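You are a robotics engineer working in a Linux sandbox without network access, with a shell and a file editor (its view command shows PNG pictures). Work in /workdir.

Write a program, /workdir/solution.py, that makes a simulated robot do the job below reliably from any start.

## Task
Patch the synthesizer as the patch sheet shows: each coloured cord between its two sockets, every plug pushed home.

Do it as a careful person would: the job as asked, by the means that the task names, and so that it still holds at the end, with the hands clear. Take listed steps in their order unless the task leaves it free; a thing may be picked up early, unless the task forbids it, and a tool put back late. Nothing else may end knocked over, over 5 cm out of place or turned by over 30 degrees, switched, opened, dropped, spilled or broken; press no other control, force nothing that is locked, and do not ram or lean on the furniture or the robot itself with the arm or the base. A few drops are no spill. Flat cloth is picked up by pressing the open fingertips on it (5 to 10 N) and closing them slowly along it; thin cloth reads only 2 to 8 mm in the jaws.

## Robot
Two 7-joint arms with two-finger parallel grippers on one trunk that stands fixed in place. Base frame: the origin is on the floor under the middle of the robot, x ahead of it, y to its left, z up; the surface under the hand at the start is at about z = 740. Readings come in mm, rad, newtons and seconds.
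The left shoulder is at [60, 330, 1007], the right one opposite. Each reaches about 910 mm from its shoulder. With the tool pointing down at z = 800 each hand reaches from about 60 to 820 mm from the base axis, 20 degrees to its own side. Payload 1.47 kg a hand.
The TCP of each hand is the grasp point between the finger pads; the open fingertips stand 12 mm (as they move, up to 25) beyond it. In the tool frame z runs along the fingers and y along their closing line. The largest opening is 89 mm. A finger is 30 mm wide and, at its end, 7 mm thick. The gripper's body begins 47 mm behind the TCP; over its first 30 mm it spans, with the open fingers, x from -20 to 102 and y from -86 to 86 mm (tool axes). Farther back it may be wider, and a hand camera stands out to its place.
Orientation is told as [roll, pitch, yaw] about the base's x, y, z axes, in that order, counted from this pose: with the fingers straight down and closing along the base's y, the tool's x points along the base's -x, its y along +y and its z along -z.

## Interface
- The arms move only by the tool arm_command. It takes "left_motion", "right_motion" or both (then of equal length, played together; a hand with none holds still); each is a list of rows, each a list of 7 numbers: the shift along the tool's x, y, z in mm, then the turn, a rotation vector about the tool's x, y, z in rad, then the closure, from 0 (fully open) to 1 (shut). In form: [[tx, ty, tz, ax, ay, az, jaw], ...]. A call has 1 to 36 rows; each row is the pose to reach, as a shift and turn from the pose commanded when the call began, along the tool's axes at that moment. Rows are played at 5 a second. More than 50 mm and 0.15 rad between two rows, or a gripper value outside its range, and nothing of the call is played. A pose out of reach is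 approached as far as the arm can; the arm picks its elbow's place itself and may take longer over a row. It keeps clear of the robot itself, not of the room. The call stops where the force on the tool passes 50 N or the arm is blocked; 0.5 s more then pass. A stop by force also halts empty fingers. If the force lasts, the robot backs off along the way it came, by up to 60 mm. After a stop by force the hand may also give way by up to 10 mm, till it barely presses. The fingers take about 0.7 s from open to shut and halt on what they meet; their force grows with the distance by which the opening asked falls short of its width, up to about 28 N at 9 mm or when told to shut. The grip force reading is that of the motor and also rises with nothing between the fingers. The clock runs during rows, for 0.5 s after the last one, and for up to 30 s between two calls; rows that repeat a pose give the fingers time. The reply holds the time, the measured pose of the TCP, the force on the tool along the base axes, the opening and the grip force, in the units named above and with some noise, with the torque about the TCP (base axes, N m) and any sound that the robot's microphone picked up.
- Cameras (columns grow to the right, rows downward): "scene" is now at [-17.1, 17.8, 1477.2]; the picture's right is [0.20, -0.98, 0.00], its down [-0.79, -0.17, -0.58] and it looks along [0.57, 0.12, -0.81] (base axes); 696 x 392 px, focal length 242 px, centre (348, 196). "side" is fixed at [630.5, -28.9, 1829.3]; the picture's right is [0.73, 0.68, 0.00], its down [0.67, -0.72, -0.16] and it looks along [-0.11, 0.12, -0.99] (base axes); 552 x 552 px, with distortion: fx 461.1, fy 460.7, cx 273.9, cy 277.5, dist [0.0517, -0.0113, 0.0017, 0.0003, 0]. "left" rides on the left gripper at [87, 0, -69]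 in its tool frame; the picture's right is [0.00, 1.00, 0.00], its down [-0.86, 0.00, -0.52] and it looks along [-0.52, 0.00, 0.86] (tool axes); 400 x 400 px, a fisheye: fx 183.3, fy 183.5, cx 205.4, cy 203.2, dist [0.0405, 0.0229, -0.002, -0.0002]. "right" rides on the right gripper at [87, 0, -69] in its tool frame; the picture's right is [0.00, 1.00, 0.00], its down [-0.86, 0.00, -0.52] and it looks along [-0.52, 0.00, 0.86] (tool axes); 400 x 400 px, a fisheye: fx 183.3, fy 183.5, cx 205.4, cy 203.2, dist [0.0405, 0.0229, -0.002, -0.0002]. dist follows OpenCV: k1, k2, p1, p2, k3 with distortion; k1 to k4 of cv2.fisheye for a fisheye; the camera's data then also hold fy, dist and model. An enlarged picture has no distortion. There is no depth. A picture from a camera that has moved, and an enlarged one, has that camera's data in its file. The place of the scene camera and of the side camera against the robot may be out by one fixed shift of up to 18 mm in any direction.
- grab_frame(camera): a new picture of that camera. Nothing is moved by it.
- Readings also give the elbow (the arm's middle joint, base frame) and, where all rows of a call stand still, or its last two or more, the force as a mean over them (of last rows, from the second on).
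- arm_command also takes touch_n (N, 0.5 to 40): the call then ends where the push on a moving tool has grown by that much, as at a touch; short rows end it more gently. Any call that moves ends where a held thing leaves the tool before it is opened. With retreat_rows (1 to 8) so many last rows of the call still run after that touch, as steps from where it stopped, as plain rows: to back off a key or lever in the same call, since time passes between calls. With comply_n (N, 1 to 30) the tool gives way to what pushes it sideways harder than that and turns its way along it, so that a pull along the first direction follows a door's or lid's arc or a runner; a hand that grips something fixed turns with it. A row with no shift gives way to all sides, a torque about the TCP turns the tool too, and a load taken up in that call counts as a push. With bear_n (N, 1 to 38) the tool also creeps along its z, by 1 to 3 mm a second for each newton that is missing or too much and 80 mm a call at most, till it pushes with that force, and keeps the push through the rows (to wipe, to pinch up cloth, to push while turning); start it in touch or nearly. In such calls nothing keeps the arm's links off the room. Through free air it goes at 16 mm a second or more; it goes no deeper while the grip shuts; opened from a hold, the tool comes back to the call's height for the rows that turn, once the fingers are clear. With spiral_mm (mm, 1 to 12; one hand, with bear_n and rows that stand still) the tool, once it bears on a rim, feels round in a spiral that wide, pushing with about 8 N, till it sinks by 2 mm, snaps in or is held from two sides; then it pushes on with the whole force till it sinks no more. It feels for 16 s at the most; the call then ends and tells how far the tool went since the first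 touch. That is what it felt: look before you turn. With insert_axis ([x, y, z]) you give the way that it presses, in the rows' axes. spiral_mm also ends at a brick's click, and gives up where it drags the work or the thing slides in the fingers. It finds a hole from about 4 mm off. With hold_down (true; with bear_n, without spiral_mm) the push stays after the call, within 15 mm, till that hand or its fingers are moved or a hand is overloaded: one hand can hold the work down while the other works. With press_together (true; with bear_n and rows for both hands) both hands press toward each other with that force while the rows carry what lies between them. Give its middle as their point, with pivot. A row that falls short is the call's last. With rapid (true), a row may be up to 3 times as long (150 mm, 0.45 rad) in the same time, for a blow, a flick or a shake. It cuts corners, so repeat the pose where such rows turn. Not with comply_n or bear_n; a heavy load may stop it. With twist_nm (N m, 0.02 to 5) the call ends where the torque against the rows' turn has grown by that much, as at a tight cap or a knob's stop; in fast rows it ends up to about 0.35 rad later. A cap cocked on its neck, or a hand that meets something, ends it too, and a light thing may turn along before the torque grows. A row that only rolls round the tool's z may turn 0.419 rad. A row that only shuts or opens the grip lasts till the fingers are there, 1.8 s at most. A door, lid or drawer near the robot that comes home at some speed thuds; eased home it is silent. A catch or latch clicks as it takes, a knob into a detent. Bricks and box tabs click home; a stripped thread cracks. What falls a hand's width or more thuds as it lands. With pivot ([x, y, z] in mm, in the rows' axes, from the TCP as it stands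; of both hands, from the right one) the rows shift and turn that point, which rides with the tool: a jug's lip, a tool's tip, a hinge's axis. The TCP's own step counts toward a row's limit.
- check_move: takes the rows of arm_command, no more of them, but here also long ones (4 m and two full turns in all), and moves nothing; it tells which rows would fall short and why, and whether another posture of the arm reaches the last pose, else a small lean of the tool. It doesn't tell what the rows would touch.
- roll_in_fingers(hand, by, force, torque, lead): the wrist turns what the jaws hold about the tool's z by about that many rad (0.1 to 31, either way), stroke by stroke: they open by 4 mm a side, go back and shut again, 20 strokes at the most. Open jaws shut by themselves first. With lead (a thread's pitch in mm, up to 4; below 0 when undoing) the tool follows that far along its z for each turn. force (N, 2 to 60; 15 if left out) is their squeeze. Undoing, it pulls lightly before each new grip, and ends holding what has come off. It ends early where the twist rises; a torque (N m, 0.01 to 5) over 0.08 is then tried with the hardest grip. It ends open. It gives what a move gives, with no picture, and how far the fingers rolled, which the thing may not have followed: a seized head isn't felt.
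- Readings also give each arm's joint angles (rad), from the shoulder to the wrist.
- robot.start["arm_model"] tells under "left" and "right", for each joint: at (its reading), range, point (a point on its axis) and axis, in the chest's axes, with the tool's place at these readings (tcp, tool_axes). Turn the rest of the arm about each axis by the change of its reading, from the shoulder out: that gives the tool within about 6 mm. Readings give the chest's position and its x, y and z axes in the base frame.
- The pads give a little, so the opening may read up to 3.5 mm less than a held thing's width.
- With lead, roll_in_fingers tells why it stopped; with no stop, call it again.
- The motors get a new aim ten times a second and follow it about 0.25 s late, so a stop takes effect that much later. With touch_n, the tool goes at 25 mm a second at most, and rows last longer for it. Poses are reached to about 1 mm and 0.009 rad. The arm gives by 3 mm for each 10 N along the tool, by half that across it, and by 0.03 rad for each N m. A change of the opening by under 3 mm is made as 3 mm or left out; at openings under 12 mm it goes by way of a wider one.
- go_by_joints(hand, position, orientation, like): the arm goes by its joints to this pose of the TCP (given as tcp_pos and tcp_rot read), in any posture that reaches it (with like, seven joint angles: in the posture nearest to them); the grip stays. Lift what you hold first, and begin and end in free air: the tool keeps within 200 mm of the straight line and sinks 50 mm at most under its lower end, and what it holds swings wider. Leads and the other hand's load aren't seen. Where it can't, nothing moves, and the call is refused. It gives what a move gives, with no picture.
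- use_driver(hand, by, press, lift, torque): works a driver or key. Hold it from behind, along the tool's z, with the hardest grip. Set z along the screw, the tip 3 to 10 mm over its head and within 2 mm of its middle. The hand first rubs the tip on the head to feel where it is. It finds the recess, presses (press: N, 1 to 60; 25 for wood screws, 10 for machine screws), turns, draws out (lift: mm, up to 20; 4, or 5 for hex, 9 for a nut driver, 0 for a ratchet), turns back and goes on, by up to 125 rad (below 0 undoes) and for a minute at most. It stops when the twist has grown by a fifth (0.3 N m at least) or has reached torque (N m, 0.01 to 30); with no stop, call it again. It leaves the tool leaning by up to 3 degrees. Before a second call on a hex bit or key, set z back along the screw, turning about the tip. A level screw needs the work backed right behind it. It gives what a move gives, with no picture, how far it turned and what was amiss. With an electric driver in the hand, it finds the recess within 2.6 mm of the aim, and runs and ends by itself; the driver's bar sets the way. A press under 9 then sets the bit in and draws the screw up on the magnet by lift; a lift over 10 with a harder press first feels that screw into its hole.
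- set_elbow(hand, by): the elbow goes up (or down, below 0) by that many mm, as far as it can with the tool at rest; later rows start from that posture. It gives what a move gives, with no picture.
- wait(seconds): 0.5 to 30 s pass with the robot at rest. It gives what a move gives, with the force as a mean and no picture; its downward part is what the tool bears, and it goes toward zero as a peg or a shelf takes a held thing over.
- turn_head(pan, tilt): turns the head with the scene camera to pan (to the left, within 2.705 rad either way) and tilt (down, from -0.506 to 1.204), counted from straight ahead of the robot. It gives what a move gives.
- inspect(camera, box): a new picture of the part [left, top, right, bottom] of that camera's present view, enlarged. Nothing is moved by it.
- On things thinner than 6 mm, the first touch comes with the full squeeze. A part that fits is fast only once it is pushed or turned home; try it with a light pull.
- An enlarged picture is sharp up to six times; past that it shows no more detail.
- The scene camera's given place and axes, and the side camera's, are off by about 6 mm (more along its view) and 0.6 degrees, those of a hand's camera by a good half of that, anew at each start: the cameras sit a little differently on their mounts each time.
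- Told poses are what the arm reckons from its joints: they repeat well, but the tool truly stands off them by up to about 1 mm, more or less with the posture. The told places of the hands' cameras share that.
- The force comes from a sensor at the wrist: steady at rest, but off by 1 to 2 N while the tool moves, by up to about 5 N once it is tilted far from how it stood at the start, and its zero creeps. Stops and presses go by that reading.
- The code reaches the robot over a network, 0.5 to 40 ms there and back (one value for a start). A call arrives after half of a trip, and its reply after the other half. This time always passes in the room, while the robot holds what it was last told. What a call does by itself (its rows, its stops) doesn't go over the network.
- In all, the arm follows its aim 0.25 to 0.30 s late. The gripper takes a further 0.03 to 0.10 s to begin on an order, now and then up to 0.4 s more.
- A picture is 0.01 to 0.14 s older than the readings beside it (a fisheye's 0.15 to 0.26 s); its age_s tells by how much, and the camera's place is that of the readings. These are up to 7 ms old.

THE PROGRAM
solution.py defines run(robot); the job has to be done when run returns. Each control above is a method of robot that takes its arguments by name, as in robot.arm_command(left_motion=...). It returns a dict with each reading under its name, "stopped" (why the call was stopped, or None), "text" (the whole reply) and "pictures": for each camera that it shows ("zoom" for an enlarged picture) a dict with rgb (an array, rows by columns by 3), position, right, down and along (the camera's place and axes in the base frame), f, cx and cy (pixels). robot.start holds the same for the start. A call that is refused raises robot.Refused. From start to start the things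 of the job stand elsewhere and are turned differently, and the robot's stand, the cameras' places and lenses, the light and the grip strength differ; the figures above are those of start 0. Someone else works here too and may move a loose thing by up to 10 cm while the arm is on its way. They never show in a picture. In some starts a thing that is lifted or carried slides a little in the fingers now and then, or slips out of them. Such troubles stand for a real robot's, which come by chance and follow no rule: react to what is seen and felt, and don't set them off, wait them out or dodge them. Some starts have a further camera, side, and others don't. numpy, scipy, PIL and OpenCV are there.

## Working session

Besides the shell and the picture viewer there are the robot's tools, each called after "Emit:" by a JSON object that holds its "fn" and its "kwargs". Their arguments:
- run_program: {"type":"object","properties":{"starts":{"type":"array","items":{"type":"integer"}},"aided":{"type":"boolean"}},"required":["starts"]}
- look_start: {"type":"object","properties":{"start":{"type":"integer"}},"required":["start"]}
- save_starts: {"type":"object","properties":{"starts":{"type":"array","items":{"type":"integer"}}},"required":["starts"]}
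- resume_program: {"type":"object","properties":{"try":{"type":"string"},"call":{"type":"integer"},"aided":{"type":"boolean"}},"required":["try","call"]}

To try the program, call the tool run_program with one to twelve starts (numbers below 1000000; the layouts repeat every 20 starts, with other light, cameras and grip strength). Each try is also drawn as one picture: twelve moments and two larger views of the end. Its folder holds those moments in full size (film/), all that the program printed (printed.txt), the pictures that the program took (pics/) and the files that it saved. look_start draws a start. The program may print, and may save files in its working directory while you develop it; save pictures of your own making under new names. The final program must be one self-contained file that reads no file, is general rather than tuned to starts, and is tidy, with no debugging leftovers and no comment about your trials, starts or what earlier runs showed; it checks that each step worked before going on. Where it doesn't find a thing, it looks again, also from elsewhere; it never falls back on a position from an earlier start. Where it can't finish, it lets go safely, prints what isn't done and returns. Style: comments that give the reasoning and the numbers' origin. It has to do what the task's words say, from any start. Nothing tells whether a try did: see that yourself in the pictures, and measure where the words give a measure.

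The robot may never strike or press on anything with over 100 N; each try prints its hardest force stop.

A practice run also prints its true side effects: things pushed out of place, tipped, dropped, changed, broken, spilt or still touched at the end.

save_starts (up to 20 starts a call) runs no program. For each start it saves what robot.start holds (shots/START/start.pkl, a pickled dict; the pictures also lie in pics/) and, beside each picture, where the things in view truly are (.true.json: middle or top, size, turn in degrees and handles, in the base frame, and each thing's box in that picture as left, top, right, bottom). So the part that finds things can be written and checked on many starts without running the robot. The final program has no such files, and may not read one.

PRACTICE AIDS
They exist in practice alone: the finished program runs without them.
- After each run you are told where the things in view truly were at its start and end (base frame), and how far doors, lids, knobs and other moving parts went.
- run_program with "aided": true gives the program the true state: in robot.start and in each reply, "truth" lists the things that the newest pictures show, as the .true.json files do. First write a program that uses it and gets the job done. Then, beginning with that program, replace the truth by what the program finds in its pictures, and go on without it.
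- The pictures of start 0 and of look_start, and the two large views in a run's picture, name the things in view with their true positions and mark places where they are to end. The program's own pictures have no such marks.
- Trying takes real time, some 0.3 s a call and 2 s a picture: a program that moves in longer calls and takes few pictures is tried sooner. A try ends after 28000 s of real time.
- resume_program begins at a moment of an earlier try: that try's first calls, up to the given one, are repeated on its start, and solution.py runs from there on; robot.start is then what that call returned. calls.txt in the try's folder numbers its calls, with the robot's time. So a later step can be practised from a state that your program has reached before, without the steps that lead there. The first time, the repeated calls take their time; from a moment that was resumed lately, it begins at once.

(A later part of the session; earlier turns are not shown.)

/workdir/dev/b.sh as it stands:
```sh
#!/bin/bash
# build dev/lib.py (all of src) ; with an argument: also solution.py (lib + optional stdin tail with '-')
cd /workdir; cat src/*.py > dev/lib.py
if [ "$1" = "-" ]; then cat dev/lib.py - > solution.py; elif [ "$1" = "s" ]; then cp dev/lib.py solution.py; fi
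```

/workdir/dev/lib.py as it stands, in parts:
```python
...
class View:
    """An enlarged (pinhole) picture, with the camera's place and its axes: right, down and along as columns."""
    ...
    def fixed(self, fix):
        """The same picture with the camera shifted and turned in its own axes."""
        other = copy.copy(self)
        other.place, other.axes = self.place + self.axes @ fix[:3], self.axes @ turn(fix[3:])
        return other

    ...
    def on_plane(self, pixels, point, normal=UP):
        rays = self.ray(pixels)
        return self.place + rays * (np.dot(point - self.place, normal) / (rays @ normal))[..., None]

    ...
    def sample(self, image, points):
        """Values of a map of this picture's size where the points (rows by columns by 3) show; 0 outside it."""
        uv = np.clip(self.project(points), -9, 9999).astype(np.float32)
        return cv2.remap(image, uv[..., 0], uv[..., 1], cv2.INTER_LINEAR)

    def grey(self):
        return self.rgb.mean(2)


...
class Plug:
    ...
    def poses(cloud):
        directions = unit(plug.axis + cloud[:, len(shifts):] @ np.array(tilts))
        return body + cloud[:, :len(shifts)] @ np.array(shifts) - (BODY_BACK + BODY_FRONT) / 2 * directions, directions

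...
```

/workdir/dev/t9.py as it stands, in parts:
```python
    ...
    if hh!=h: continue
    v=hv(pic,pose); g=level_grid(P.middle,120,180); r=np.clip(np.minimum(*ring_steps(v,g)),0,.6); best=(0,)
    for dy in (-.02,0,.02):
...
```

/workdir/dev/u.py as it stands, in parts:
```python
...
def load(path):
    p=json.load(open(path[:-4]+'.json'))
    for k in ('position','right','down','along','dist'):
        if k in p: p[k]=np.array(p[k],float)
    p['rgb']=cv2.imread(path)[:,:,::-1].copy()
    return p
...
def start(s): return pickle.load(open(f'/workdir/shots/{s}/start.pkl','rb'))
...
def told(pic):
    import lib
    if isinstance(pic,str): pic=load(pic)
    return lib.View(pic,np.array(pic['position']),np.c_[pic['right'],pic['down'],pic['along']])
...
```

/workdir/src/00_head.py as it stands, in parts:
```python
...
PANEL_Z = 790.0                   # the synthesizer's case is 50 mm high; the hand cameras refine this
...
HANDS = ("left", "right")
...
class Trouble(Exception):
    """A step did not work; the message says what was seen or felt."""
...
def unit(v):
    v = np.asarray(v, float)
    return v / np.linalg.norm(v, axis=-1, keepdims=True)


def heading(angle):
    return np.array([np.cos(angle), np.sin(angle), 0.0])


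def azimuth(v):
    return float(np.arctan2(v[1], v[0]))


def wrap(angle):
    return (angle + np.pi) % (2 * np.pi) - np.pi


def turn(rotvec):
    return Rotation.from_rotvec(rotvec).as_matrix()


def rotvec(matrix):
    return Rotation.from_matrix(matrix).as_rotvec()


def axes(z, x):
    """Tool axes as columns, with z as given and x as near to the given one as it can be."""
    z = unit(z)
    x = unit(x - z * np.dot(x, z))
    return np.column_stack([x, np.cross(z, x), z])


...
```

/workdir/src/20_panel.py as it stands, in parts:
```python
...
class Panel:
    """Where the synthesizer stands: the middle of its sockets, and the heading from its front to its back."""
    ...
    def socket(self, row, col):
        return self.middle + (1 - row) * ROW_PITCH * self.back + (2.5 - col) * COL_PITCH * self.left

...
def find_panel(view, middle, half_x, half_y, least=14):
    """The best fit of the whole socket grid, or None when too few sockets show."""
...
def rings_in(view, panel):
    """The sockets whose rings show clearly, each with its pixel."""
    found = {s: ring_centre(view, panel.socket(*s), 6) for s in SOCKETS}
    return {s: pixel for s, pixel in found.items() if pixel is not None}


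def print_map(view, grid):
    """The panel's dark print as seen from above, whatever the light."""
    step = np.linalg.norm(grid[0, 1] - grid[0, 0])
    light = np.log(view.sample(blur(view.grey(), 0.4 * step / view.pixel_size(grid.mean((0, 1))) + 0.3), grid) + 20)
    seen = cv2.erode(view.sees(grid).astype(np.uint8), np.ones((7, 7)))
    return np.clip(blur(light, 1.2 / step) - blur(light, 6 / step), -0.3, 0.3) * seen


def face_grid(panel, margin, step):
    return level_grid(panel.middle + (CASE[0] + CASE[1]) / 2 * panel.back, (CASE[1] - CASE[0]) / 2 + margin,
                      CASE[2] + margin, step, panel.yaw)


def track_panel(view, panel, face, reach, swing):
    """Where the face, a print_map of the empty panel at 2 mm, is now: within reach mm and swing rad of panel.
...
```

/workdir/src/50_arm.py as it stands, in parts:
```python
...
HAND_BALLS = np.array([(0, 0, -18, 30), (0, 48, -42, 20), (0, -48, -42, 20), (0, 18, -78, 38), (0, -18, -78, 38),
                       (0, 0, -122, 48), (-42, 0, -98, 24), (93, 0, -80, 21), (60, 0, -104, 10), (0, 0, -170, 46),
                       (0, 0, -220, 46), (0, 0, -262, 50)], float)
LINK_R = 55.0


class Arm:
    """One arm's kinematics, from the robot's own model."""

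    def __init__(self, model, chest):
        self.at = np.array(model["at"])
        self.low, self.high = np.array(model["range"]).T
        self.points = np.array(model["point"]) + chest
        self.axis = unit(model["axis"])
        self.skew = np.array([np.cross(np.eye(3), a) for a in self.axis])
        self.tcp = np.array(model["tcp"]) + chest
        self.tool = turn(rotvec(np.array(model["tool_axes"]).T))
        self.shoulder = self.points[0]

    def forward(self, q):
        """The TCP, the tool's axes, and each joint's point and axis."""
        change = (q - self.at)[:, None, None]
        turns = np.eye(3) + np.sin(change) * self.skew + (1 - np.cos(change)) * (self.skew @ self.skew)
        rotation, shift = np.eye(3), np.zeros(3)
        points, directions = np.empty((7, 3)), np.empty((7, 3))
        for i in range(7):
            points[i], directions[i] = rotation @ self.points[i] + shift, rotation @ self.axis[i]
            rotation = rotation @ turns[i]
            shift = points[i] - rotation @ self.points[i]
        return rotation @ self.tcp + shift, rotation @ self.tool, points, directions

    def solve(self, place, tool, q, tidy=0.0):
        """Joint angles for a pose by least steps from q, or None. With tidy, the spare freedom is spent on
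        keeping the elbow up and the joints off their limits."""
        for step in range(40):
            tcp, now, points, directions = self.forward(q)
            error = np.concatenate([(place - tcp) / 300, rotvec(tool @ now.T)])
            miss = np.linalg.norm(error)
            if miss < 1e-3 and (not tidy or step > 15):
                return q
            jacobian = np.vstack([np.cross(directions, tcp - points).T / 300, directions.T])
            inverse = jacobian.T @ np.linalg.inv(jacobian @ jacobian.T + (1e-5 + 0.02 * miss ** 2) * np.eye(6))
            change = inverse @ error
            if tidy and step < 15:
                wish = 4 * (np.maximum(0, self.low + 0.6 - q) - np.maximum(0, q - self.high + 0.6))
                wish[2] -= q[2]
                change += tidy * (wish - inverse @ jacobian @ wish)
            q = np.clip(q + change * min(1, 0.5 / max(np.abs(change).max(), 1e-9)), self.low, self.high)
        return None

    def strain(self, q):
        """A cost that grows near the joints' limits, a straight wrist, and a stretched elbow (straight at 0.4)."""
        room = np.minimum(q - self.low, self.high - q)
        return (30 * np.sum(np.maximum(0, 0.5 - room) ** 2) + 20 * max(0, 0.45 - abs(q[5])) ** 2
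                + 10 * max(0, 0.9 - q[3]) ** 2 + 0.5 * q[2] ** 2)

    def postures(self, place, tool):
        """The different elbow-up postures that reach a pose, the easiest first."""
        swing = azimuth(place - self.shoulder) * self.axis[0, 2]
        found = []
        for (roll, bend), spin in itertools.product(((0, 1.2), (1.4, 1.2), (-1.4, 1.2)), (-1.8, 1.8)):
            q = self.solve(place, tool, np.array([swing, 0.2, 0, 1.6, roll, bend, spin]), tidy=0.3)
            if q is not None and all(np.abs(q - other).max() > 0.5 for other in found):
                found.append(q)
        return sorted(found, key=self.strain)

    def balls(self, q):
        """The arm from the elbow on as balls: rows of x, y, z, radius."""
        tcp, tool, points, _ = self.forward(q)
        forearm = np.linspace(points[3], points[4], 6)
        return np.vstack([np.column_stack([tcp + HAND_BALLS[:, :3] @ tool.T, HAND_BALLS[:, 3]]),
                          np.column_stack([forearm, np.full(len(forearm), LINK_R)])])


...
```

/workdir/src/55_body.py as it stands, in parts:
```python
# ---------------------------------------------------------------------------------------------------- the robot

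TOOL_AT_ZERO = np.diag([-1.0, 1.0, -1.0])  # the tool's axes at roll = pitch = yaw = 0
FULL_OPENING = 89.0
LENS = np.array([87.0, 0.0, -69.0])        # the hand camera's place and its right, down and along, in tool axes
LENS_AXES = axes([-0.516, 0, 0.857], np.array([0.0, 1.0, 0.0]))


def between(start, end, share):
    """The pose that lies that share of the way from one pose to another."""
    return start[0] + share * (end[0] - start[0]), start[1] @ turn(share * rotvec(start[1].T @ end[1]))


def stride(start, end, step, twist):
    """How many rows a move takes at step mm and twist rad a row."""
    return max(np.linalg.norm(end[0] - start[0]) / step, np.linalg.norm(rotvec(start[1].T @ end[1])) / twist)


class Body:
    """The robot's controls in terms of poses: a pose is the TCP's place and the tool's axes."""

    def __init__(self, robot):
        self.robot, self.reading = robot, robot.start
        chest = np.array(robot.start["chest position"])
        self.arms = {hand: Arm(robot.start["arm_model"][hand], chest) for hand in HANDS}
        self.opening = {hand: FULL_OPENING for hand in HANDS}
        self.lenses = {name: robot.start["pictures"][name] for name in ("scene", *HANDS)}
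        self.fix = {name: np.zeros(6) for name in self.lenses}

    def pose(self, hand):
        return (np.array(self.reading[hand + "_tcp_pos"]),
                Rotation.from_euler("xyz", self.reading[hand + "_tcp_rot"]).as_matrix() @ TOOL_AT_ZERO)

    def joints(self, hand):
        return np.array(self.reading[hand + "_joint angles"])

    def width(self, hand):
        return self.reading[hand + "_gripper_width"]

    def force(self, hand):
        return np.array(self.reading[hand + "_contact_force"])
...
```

View /workdir/dev/a.png

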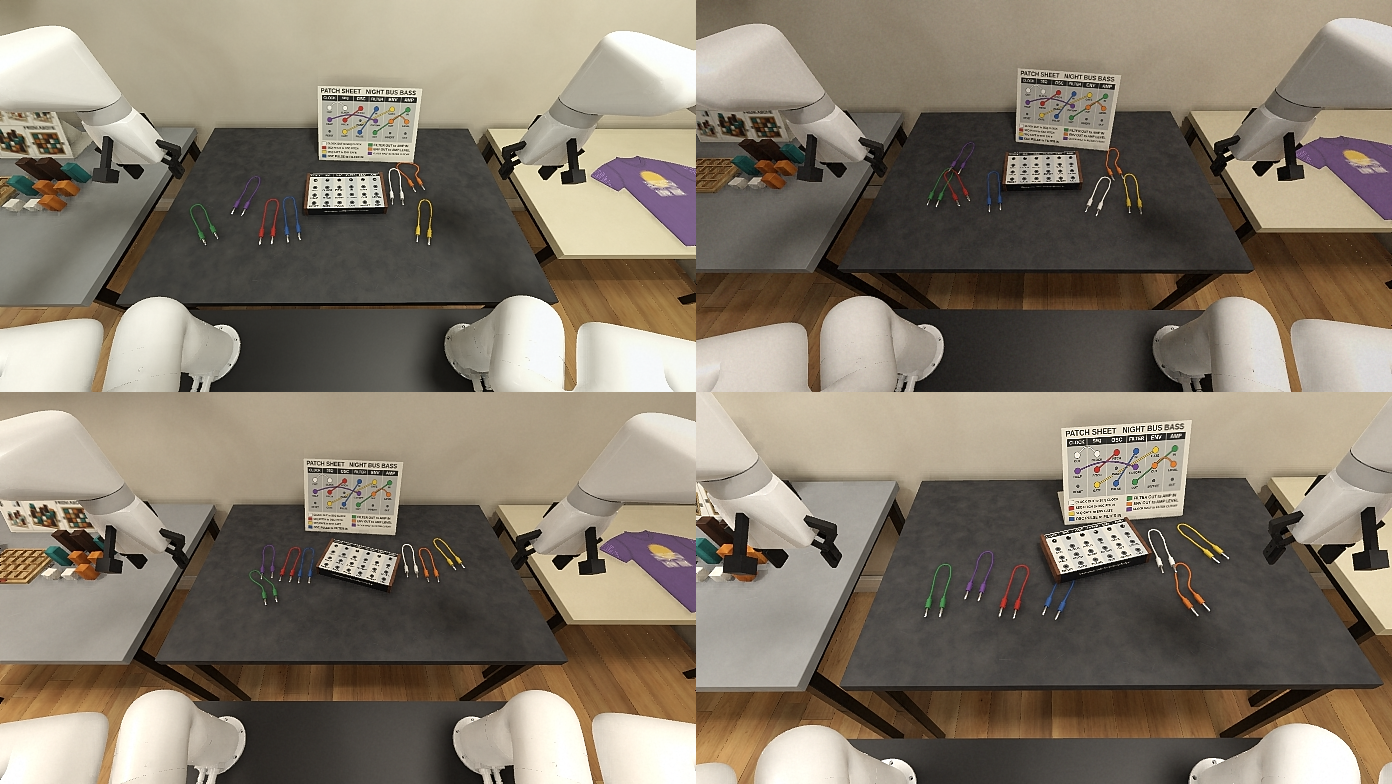

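```bash
cd /workdir/dev && sed -i 's/r=np.clip(np.minimum(\*ring_steps(v,g)),0,.6)/r=ring_map(v,g)/' t9.py && python3 t9.py; python3 -c "
from u import *
S=start(0); m=S['arm_model']['left']; print(np.array(m['range']).T); print(np.array(m['point'])); print(np.array(m['axis'])); print(m['at']); print(S.keys())
"; cat ../runs/012_start7/calls.txt | head -30 | cut -c1-220
```

```text
[577. -39. 790.] [577. -39. 790.]
1 l 3 fix [-0.3  -0.77 -6.91] [-0.23  0.01 -0.06] panel [576.96 -38.65 790.28] 0.1666 rms 0.13 finger w 12.2 y -0.20 top 23.2
1 l 5 fix [ 0.16 -0.42 -7.28] [-0.17 -0.13  0.17] panel [576.84 -38.83 790.63] 0.1615 rms 0.14 finger w 12.3 y -0.05 top 22.8
1 r 3 fix [-0.91  0.37  2.78] [0.09 0.08 0.33] panel [577.05 -39.82 789.9 ] 0.1606 rms 0.08 finger w 12.1 y -0.05 top 22.9
1 r 5 fix [-1.42  0.53  2.44] [ 0.09  0.29 -0.09] panel [576.68 -39.52 790.24] 0.1682 rms 0.11 finger w 12.1 y -0.05 top 22.6
[578.  71. 790.] [578.  71. 790.]
7 l 3 fix [-76.21  20.37   6.79] [ -0.48  19.6  -31.15] panel [579.15 108.29 789.81] 0.8220 rms 15.49 finger w 5.8 y -2.90 top 22.0
7 l 5 fix [-19.19   3.    -1.52] [ 0.5   4.29 -4.44] panel [568.19  73.71 785.95] 0.2852 rms 11.34 finger w 14.4 y -4.00 top 20.0
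7 r 3 fix [16.04  1.84  6.27] [-0.56 -5.14  8.88] panel [562.99  61.05 789.7 ] 0.0027 rms 11.36 finger w 12.5 y 2.25 top 24.9
7 r 5 fix [-0.67  0.16  5.84] [-0.57  0.44  0.07] panel [556.05  63.8  789.28] 0.1844 rms 8.16 finger w 12.3 y -1.65 top 24.9
[472. -12. 790.] [472. -12. 790.]
13 l 3 fix [-13.13  -7.78   1.94] [ 0.22  4.1  11.29] panel [464.72 -22.58 789.96] -0.1254 rms 6.95 finger w 14.5 y -2.75 top 20.8
13 l 5 fix [16.26 -4.73  3.2 ] [-0.12 -0.46  3.2 ] panel [477.5  -14.94 786.59] -0.0443 rms 7.71 finger w 21.6 y 3.80 top 28.5
13 r 3 fix [ 13.12 -11.12  -0.45] [-0.49 -3.7  -9.48] panel [466.29   3.23 790.44] 0.1177 rms 7.39 finger w 14.9 y 0.65 top 25.7
13 r 5 fix [3.29 2.96 3.69] [ 0.05 -0.22 -0.18] panel [462.73 -10.05 790.49] 0.0102 rms 9.85 finger w 12.2 y -0.30 top 23.6
[655. -37. 790.] [655. -37. 790.]
17 l 3 fix [ 4.22 -0.06  3.13] [-0.32 -0.08  0.32] panel [645.17 -33.1  790.19] -0.3355 rms 0.10 finger w 12.1 y 0.05 top 22.8
17 l 5 fix [ 3.58 -0.19  3.25] [-0.31  0.17 -0.14] panel [645.72 -33.01 789.99] -0.3266 rms 0.17 finger w 12.1 y 0.05 top 23.1
17 r 3 fix [-0.5   2.53  5.34] [-0.2  -0.1  -0.04] panel [645.1  -32.69 790.14] -0.3364 rms 0.06 finger w 12.2 y 0.40 top 22.9
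17 r 5 fix [-0.59  2.75  5.08] [-0.17 -0.07 -0.17] panel [644.97 -32.58 790.4 ] -0.3339 rms 0.11 finger w 12.2 y 0.40 top 22.6
[ 686. -164.  790.] [ 686. -163.  790.]
19 l 3 fix [-1.22 -1.09 -2.93] [0.36 0.02 0.18] panel [ 683.23 -147.54  790.11] 0.2888 rms 0.17 finger w 12.1 y -0.25 top 21.3
19 l 5 fix [-0.65 -1.71 -2.85] [ 0.25 -0.12  0.26] panel [ 683.25 -147.68  789.83] 0.2865 rms 0.17 finger w 12.1 y 0.05 top 22.0
19 r 3 fix [ 1.12  0.27 -6.91] [-0.09 -0.04 -0.08] panel [ 683.75 -147.44  789.84] 0.2826 rms 0.26 finger w 12.3 y 0.65 top 23.1
19 r 5 fix [ 0.88 -0.24 -5.87] [-0.09  0.04 -0.  ] panel [ 683.87 -147.57  788.65] 0.2821 rms 0.24 finger w 12.3 y 0.55 top 24.1
[671.  17. 790.] [671.  17. 790.]
25 l 3 fix [4.47 4.32 1.21] [-0.21 -0.05 -0.14] panel [651.71  18.28 789.95] 0.0188 rms 0.09 finger w 12.1 y 0.25 top 22.6
25 l 5 fix [4.36 4.02 1.54] [-0.21  0.02 -0.32] panel [651.93  18.32 789.44] 0.0218 rms 0.15 finger w 12.0 y 0.30 top 23.1
25 r 3 fix [-1.36  1.35  2.22] [-0.28 -0.25 -0.14] panel [651.09  18.2  790.05] 0.0262 rms 0.11 finger w 12.2 y 0.30 top 22.1
25 r 5 fix [-1.33  0.15  3.63] [-0.33 -0.26 -0.1 ] panel [651.13  18.29 788.17] 0.0249 rms 0.16 finger w 12.2 y 0.30 top 24.2
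[[-3.05 -2.02 -3.05 -0.05 -3.05 -1.66 -3.05]
 [ 3.05  2.06  3.05  3.16  3.05  3.11  3.05]]
[[ 60.  330.    0. ]
 [ 60.  330.    0. ]
 [ 44.3 507.2 232.8]
 [ 85.  482.2 254.6]
 [354.  269.  328.6]
 [354.  269.  328.6]
 [408.7 216.1 231.7]]
[[ 0.    0.   -1.  ]
 [ 1.    0.09  0.  ]
 [ 0.05 -0.6  -0.79]
 [ 0.63  0.64 -0.44]
 [-0.72  0.7  -0.01]
 [ 0.7   0.72  0.  ]
 [-0.   -0.    1.  ]]
[1.48231, -0.6524, -0.81961, 2.03645, -0.46094, 1.58354, -2.37173]
dict_keys(['stopped', 'text', 't', 'left_tcp_pos', 'left_tcp_rot', 'left_contact_force', 'left_moment', 'left_gripper_width', 'left_finger_force', 'left_joint angles', 'left_elbow', 'right_tcp_pos', 'right_tcp_rot', 'right_contact_force', 'right_moment', 'right_gripper_width', 'right_finger_force', 'right_joint angles', 'right_elbow', 'chest position', 'chest axes', 'head pan, tilt', 'pictures', 'arm_model'])
1 1.1 s turn_head
2 1.1 s grab_frame
3 4.3 s go_by_joints
4 7.6 s go_by_joints
5 7.6 s inspect
6 9.9 s go_by_joints
7 11.1 s arm_command
8 11.1 s inspect
9 11.1 s inspect
10 14.9 s arm_command
11 14.9 s inspect
12 14.9 s inspect
13 18.6 s arm_command
14 22.4 s arm_command
15 22.4 s inspect
16 22.4 s inspect
17 24.8 s arm_command
18 24.8 s inspect
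19 27.4 s arm_command
20 27.4 s inspect
21 30.2 s arm_command
22 33.5 s arm_command
23 34.5 s wait
24 35.9 s arm_command
25 38.4 s go_by_joints
26 40.6 s go_by_joints
27 41.8 s arm_command
28 41.8 s inspect
29 41.8 s inspect
30 45.6 s arm_command
```

```bash
cd /workdir && python3 - <<'E'
import re
p='src/00_head.py'; s=open(p).read()
s=s.replace('''def heading(angle):
    return np.array([np.cos(angle), np.sin(angle), 0.0])


def azimuth(v):
    return float(np.arctan2(v[1], v[0]))
''','''def heading(angle):
    return np.stack([np.cos(angle), np.sin(angle), np.zeros_like(angle, float)], -1)


def azimuth(v):
    return np.arctan2(v[..., 1], v[..., 0])


def level(v):
    """The level length of vectors."""
    return np.hypot(v[..., 0], v[..., 1])
''')
s=s.replace('''def axes(z, x):
    """Tool axes as columns, with z as given and x as near to the given one as it can be."""
    z = unit(z)
    x = unit(x - z * np.dot(x, z))
    return np.column_stack([x, np.cross(z, x), z])
''','''def flip(matrix):
    return np.swapaxes(matrix, -1, -2)


def axes(z, x):
    """Axes as columns, with z as given and x as near to the given one as it can be."""
    z, x = np.broadcast_arrays(unit(z), x)
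    x = unit(x - z * np.sum(x * z, -1, keepdims=True))
    return np.stack([x, np.cross(z, x), z], -1)


def choices(*values):
    """Every combination of the values, as one array for each."""
    return [grid.ravel() for grid in np.meshgrid(*values, indexing="ij")]


class Pose:
    """A place and three axes (as columns), or a whole array of them. a @ b is b, given in a's axes, in the base's."""

    def __init__(self, place, frame):
        shape = np.broadcast_shapes(np.shape(place)[:-1], np.shape(frame)[:-2])
        self.place = np.broadcast_to(np.asarray(place, float), (*shape, 3))
        self.axes = np.broadcast_to(frame, (*shape, 3, 3))
        self.x, self.y, self.z = np.moveaxis(self.axes, -1, 0)

    def __getitem__(self, index):
        return Pose(self.place[index], self.axes[index])

    def __matmul__(self, other):
        return Pose(self.point(other.place), self.axes @ other.axes)

    def __add__(self, shift):
        return Pose(self.place + shift, self.axes)

    def point(self, local):
        return self.place + (self.axes @ np.asarray(local, float)[..., None])[..., 0]

    def shifted(self, local):
        return Pose(self.point(local), self.axes)

    def inverse(self):
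        return Pose(-(flip(self.axes) @ self.place[..., None])[..., 0], flip(self.axes))

    def toward(self, end, share):
        """The pose that lies that share of the way to end."""
        return Pose(self.place + share * (end.place - self.place),
                    self.axes @ turn(share * rotvec(flip(self.axes) @ end.axes)))

    def stride(self, end, step, twist):
        """How many steps of so many mm and rad it takes to end."""
        return max(np.linalg.norm(end.place - self.place, axis=-1).max() / step,
                   np.linalg.norm(rotvec(flip(self.axes) @ end.axes), axis=-1).max() / twist)
''')
open(p,'w').write(s)
E
python3 -c "import scipy,numpy,sys;print(scipy.__version__,numpy.__version__,sys.version)"; grep -n "level" src/*.py | grep -v level_grid
```

```text
1.16.1 2.3.5 3.13.15 (main, Aug  5 2026, 12:25:43) [GCC 15.3.0]
src/00_head.py:52:def level(v):
src/00_head.py:53:    """The level length of vectors."""
src/10_view.py:48:    """Points of a level patch; its rows run along the heading yaw and its columns to the left of that."""
src/30_plugs.py:104:    """The plugs that lie level at the allowed points of a 1 mm grid, the clearest first."""
src/40_sheet.py:69:    level = np.median(value[np.abs(panel.outside(grid) - 80) < 50])
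src/40_sheet.py:70:    grey = (value > 0.55 * level) & (value < 1.6 * level) & (rgb.min(2) > 0.82 * value)
```

```bash
cd /workdir && sed -i 's/^def level(v):/def span(v):/' src/00_head.py && python3 - <<'E'
p='src/50_arm.py'
s=open(p).read()
head=s[:s.index('class Arm:')]
s=head+'''class Arm:
    """One arm's kinematics, from the robot's own model. All methods also take whole arrays of postures."""

    def __init__(self, model, chest):
        self.at = np.array(model["at"])
        self.low, self.high = np.array(model["range"]).T
        self.points = np.array(model["point"]) + chest
        self.axis = unit(model["axis"])
        self.skew = np.array([np.cross(np.eye(3), a) for a in self.axis])
        self.tool = Pose(np.array(model["tcp"]) + chest, turn(rotvec(np.array(model["tool_axes"]).T)))
        self.shoulder = self.points[0]

    def forward(self, q):
        """The tool's pose, and each joint's point and axis."""
        change = (q - self.at)[..., None, None]
        turns = np.eye(3) + np.sin(change) * self.skew + (1 - np.cos(change)) * (self.skew @ self.skew)
        rotation, shift = np.eye(3), np.zeros(3)
        points, directions = np.empty((2, *q.shape, 3))
        for i in range(7):
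            points[..., i, :], directions[..., i, :] = rotation @ self.points[i] + shift, rotation @ self.axis[i]
            rotation = rotation @ turns[..., i, :, :]
            shift = points[..., i, :] - rotation @ self.points[i]
        return Pose(shift, rotation) @ self.tool, points, directions

    def solve(self, pose, q, steps, tidy):
        """Joint angles for the poses by least steps from q, and how far they miss (1 is a radian or 300 mm).
        With tidy, the spare freedom is spent on keeping the elbow up and the joints off their limits."""
        for left in range(steps, -1, -1):
            now, points, directions = self.forward(q)
            error = np.concatenate([(pose.place - now.place) / 300, rotvec(pose.axes @ flip(now.axes))], -1)
            miss = np.linalg.norm(error, axis=-1)
            if not left:
                return q, miss
            moves = np.concatenate([np.cross(directions, now.place[..., None, :] - points) / 300, directions], -1)
            wish = 4 * (np.maximum(0, self.low + 0.6 - q) - np.maximum(0, q - self.high + 0.6)) - q * np.eye(7)[2]
            wish = wish[..., None] * (tidy if left > steps / 2 else 0)
            damping = (1e-4 + 0.02 * miss ** 2)[..., None, None] * np.eye(6)
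            change = (wish + moves @ np.linalg.solve(flip(moves) @ moves + damping,
                                                     error[..., None] - flip(moves) @ wish))[..., 0]
            q = np.clip(q + change / np.maximum(1, 2 * np.abs(change).max(-1, keepdims=True)), self.low, self.high)

    def strain(self, q):
        """A cost that grows near the joints' limits, a straight wrist, and a stretched elbow (straight at 0.4)."""
        room = np.minimum(q - self.low, self.high - q)
        return (30 * np.sum(np.maximum(0, 0.5 - room) ** 2, -1) + 20 * np.maximum(0, 0.45 - np.abs(q[..., 5])) ** 2
                + 20 * np.maximum(0, 0.95 - q[..., 3]) ** 2 + 0.5 * q[..., 2] ** 2)

    def posture(self, poses):
        """For each of the poses the easiest posture with the elbow up, and how far it misses."""
        roll, spin = choices((0, 1.4, -1.4), (-1.8, 1.8))
        swing = azimuth(poses.place - self.shoulder)[..., None] * self.axis[0, 2]
        seeds = np.stack(np.broadcast_arrays(swing, 0.2, 0.0, 1.6, roll, 1.2, spin), -1).reshape(-1, 7)
        q, miss = self.solve(Pose(np.repeat(poses.place.reshape(-1, 3), 6, 0),
                                  np.repeat(poses.axes.reshape(-1, 3, 3), 6, 0)), seeds, 20, 0.3)
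        best = (self.strain(q) + 1e3 * miss).reshape(-1, 6).argmin(1) + np.arange(0, len(q), 6)
        return q[best].reshape(*swing.shape[:-1], 7), miss[best].reshape(swing.shape[:-1])

    def balls(self, q):
        """The middles of the balls that stand for the hand and the forearm; BALL_R has their radii."""
        tool, points, _ = self.forward(q)
        return np.concatenate([tool.place[..., None, :] + HAND_BALLS[:, :3] @ flip(tool.axes),
                               np.linspace(points[..., 3, :], points[..., 4, :], 6, axis=-2)], -2)


def gap(balls, others):
    """The least distance between two arms."""
    distances = np.linalg.norm(balls[..., None, :] - others[..., None, :, :], axis=-1)
    return (distances - BALL_R[:, None] - BALL_R).min((-1, -2))


'''
s=s.replace('LINK_R = 55.0\n','BALL_R = np.concatenate([HAND_BALLS[:, 3], np.full(6, 55.0)])  # and six more for the forearm\n')
open(p,'w').write(s)

p='src/00_head.py'; s=open(p).read()
s=s.replace('''def turn(rotvec):
    return Rotation.from_rotvec(rotvec).as_matrix()


def rotvec(matrix):
    return Rotation.from_matrix(matrix).as_rotvec()
''','''def turn(vector):
    """The matrix of a rotation vector."""
    return Rotation.from_rotvec(np.array(vector, float)).as_matrix()


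def rotvec(matrix):
    return Rotation.from_matrix(np.array(matrix)).as_rotvec()
''')
open(p,'w').write(s)

open('src/55_body.py','w').write('''# ---------------------------------------------------------------------------------------------------- the robot

TOOL_AT_ZERO = np.diag([-1.0, 1.0, -1.0])  # the tool's axes at roll = pitch = yaw = 0
FULL_OPENING = 89.0
LENS = Pose([87, 0, -69], axes([-0.516, 0, 0.857], np.array([0, 1, 0])))  # a hand's camera, from the description


class Body:
    """The robot's controls in terms of poses."""

    def __init__(self, robot):
        self.robot, self.reading = robot, robot.start
        chest = np.array(robot.start["chest position"])
        self.arms = {hand: Arm(robot.start["arm_model"][hand], chest) for hand in HANDS}
        self.opening = {hand: FULL_OPENING for hand in HANDS}
        self.lenses = {name: robot.start["pictures"][name] for name in ("scene", *HANDS)}
        self.fix = {name: np.zeros(6) for name in self.lenses}

    def pose(self, hand):
        return Pose(self.reading[hand + "_tcp_pos"],
                    Rotation.from_euler("xyz", self.reading[hand + "_tcp_rot"]).as_matrix() @ TOOL_AT_ZERO)

    def joints(self, hand):
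        return np.array(self.reading[hand + "_joint angles"])

    def width(self, hand):
        return self.reading[hand + "_gripper_width"]

    def force(self, hand):
        return np.array(self.reading[hand + "_contact_force"])

    def rest(self, seconds=0.5):
        self.reading = self.robot.wait(seconds=seconds)

    def play(self, hand, poses, **options):
        """One call with a row for each pose. Rows count from the pose last commanded, which is the measured one
        only in free air; giving poses as offsets from the measured one keeps whatever push there is."""
        closure = 1 - self.opening[hand] / FULL_OPENING
        offsets = [self.pose(hand).inverse() @ pose for pose in poses]
        rows = [[*offset.place.tolist(), *rotvec(offset.axes).tolist(), closure] for offset in offsets]
        self.reading = self.robot.arm_command(**{hand + "_motion": rows}, **options)
        return self.reading["stopped"]

    def glide(self, hand, *poses, step=40.0, twist=0.14, opening=None, settle=0, **options):
        """Go through the poses in straight lines, easing in and out. Returns why it was stopped, if it was."""
        if opening is not None:
            self.opening[hand] = float(opening)
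        path = [self.pose(hand), *poses]
        ends = np.cumsum([0] + [max(a.stride(b, step, twist), 1e-6) for a, b in zip(path, path[1:])])
        count = int(np.ceil(ends[-1] + (1 if ends[-1] > 2 else 0)))
        pace = np.ones(count)
        pace[[0, -1]] = 0.5
        rows = []
        for at in ends[-1] * np.cumsum(pace) / pace.sum():
            leg = min(int(np.searchsorted(ends, at)), len(poses)) - 1
            rows.append(path[leg].toward(path[leg + 1], (at - ends[leg]) / (ends[leg + 1] - ends[leg])))
        rows += rows[-1:] * settle
        # The rows of one call turn by less than half a turn, so that their rotation vectors never wrap.
        for part in np.array_split(np.arange(len(rows)), -(-len(rows) // min(36, int(2.9 / twist)))):
            stopped = self.play(hand, [rows[i] for i in part], **options)
            if stopped:
                return stopped
        return None

    def move(self, hand, *poses, **options):
        """A glide that has to arrive."""
        stopped = self.glide(hand, *poses, **options)
        if stopped or self.pose(hand).stride(poses[-1], 12, 0.08) > 1:
            raise Trouble(f"the {hand} hand did not get where it was sent ({stopped or 'it fell short'})")

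    def grip(self, hand, opening):
        self.opening[hand] = float(opening)
        self.play(hand, [self.pose(hand)])
        return self.width(hand)

    def swing(self, hand, q):
        """Go by the joints to a posture."""
        tool = self.arms[hand].forward(q)[0]
        angles = Rotation.from_matrix(tool.axes @ TOOL_AT_ZERO).as_euler("xyz")
        try:
            self.reading = self.robot.go_by_joints(hand=hand, position=tool.place.tolist(),
                                                   orientation=angles.tolist(), like=q.tolist())
        except self.robot.Refused as refusal:
            raise Trouble(f"the {hand} arm found no way ({refusal})") from refusal
        if self.reading["stopped"]:
            raise Trouble(f"the {hand} arm was stopped ({self.reading['stopped']})")

    def turn_head(self, pan, tilt):
        self.reading = self.robot.turn_head(pan=pan, tilt=tilt)
        self.lenses["scene"] = self.robot.grab_frame(camera="scene")["pictures"]["scene"]

    def camera(self, name):
        """A camera's pose before calibration. A hand's is reckoned from the tool's pose, so that what it sees is
        placed exactly relative to the tool; the place that the pictures tell strays by 0.7 mm from that."""
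        if name == "scene":
            lens = self.lenses[name]
            return Pose(lens["position"], np.column_stack([lens["right"], lens["down"], lens["along"]]))
        return self.pose(name) @ LENS

    def look(self, name, points, margin):
        """An enlarged picture that holds the points with margin mm around them."""
        lens, camera = self.lenses[name], self.camera(name)
        local = camera.inverse().point(np.atleast_2d(points))
        if name == "scene":
            flat, depth = local[:, :2] / local[:, 2:], local[:, 2:]
        else:  # a fisheye: the distance from the picture's centre goes with the angle
            aside = np.linalg.norm(local[:, :2], axis=1, keepdims=True) + 1e-6
            angle = np.arctan2(aside, local[:, 2:])
            flat = local[:, :2] / aside * angle * (1 + lens["dist"][0] * angle ** 2 + lens["dist"][1] * angle ** 4)
            depth = np.linalg.norm(local, axis=1, keepdims=True)
        pixels, room = [lens["cx"], lens["cy"]] + lens["f"] * flat, lens["f"] * margin / depth
        size = np.array(lens["rgb"].shape[1::-1])
        box = [*np.clip((pixels - room).min(0), 0, size - 20), *np.clip((pixels + room).max(0), 20, size)]
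        picture = self.robot.inspect(camera=name, box=[float(b) for b in box])["pictures"]["zoom"]
        return View(picture, camera.place, camera.axes).fixed(self.fix[name])


''')

p='src/20_panel.py'; s=open(p).read()
s=s.replace('''def print_map(view, grid):''','''def fit_panel(sights, panel, loose):
    """The panel's place that fits best the rings in some views, each given with its camera's name, and with it the
    shift and turn of each camera in loose, which tells how many mm and rad that one may be off."""
    names = list(loose)

    def misses(x):
        fixes = {name: x[4 + 6 * i:10 + 6 * i] for i, name in enumerate(names)}
        guess = Panel(x[:3], x[3])
        parts = [[(x[2] - PANEL_Z) / 0.4], *(fixes[name] / np.repeat(loose[name], 3) for name in names)]
        for name, view, rings in sights:
            seen = view.fixed(fixes.get(name, np.zeros(6))).on_plane(list(rings.values()), guess.middle)
            # A ring's middle is found to about a third of a pixel, and to 0.3 mm with the arm's own errors.
            parts.append((seen - [guess.socket(*s) for s in rings])[:, :2].ravel() / 0.3)
        return np.concatenate(parts)

    x = optimize.least_squares(misses, [*panel.middle, panel.yaw, *np.zeros(6 * len(names))], loss="soft_l1",
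                               f_scale=2.0, x_scale="jac").x
    return Panel(x[:3], x[3]), {name: x[4 + 6 * i:10 + 6 * i] for i, name in enumerate(names)}


def print_map(view, grid):''')
open(p,'w').write(s)
E
cd dev && ./b.sh && cat > t18.py <<'E'
from u import *; from lib import *; import time
def hv(pic,pose): c=Pose(*pose)@LENS; return View(pic,c.place,c.axes)
def finger(v,pose):
    p,R=pose; y,z=np.meshgrid(np.arange(-16,16,.1),np.arange(12,34,.1))
    I=v.sample(v.grey(),p+np.dstack([np.full_like(y,15),y,z])@R.T)[::-1]; return np.log(I+3)
for s in (1,7,13,17,19,25):
  D,mid,yaw=pickle.load(open(f'../runs/012_start{s}/cal.pkl','rb'))
  sv=told(D[0][1]); P=find_panel(sv,[630,-50],220,330); face=print_map(sv,face_grid(P,0,2.))
  S=[('scene',sv,rings_in(sv,P))]; o=''
  for h in HANDS:
    V=[hv(pic,pose) for hh,pic,pose,w in D[1:] if hh==h]
    for v in V[1:4:2] if 0 else (V[2],V[1]):
        Q,m=track_panel(v,P,face,60,.1); r=rings_in(v,Q); o+=' m%.2f/%d'%(m,len(r)); S.append((h,v,r))
  t=time.time(); Q,fx=fit_panel(S,P,{'scene':(12,.01),'left':(4,.006),'right':(4,.006)})
  print(s,len(S[0][2]),o,Q.middle,'%.3f'%Q.yaw,fx['scene'],'%.2fs'%(time.time()-t))
  for h in HANDS:
    I=np.mean([finger(hv(pic,pose).fixed(fx[h]),pose) for hh,pic,pose,w in D[1:] if hh==h+'f'],0)
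    gy=np.gradient(I[120:190].mean(0)); l,r=gy[:160].argmin(),160+gy[160:].argmax(); c=(l+r)//2
    top=np.gradient(np.r_[I[:,c-55:c-20].T,I[:,c+20:c+55].T].mean(0))[40:140].argmin()+40
    print('   ',h,fx[h][:3],np.degrees(fx[h][3:]),'finger w %.1f y %.2f top %.1f'%((r-l)/10,(l+r)/20-16,33.9-top/10))
E
python3 t18.py
```

```text
1 18  m0.36/11 m0.46/18 m0.60/15 m0.52/12 [576.9  -39.23 789.99] 0.161 [-5.93 -4.54 -4.41 -0.01  0.01  0.01] 0.17s
    left [ 0.38 -0.07 -7.03] [-0.02 -0.17  0.31] finger w 12.2 y 0.00 top 22.7
    right [0.33 0.79 2.56] [ 0.2  -0.21  0.04] finger w 12.2 y 0.70 top 22.5
7 18  m0.23/11 m0.30/11 m0.70/15 m0.54/13 [554.42  62.65 790.01] 0.188 [10.42  9.09  4.93 -0.01 -0.   -0.01] 0.29s
    left [ 0.98 -0.89 -8.63] [-0.12  0.69 -0.16] finger w 12.1 y -0.45 top 21.9
    right [1.51 1.85 5.15] [-0.32  0.26 -0.26] finger w 12.1 y 0.25 top 22.8
13 18  m0.31/10 m0.39/17 m0.33/17 m0.30/10 [498.57 -10.03 790.  ] 0.008 [ -3.02 -14.25   6.21   0.01   0.    -0.01] 0.36s
    left [-1.56  4.42  4.06] [-0.04  0.31  0.27] finger w 12.2 y 0.10 top 21.8
    right [3.29 3.34 4.03] [-0.03  0.06  0.09] finger w 12.0 y 0.20 top 22.8
17 18  m0.49/12 m0.70/13 m0.63/18 m0.52/11 [645.14 -32.94 790.04] -0.339 [-8.69 -0.17  3.   -0.01  0.01  0.  ] 0.33s
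    left [4.79 0.23 3.24] [-0.24 -0.22  0.43] finger w 12.1 y 0.35 top 22.7
    right [-0.29  2.55  5.45] [-0.17 -0.18  0.09] finger w 12.2 y 0.40 top 23.0
19 18  m0.43/10 m0.37/15 m0.40/10 m0.31/11 [ 683.33 -147.49  789.93] 0.288 [-10.55  -5.28  -0.11  -0.01  -0.01   0.01] 0.17s
    left [-0.27 -2.12 -2.77] [ 0.12 -0.18  0.19] finger w 12.1 y 0.35 top 22.2
    right [ 0.    0.74 -6.88] [ 0.02  0.24 -0.35] finger w 12.2 y 0.20 top 22.7
25 18  m0.48/12 m0.65/15 m0.80/15 m0.57/12 [651.52  18.12 789.98] 0.017 [-0.32 10.31 -9.22 -0.   -0.    0.  ] 0.18s
    left [4.11 4.38 1.17] [-0.17  0.02  0.08] finger w 12.1 y -0.05 top 22.6
    right [-0.37  1.18  2.29] [-0.3  -0.58  0.3 ] finger w 12.2 y 0.50 top 22.3
```

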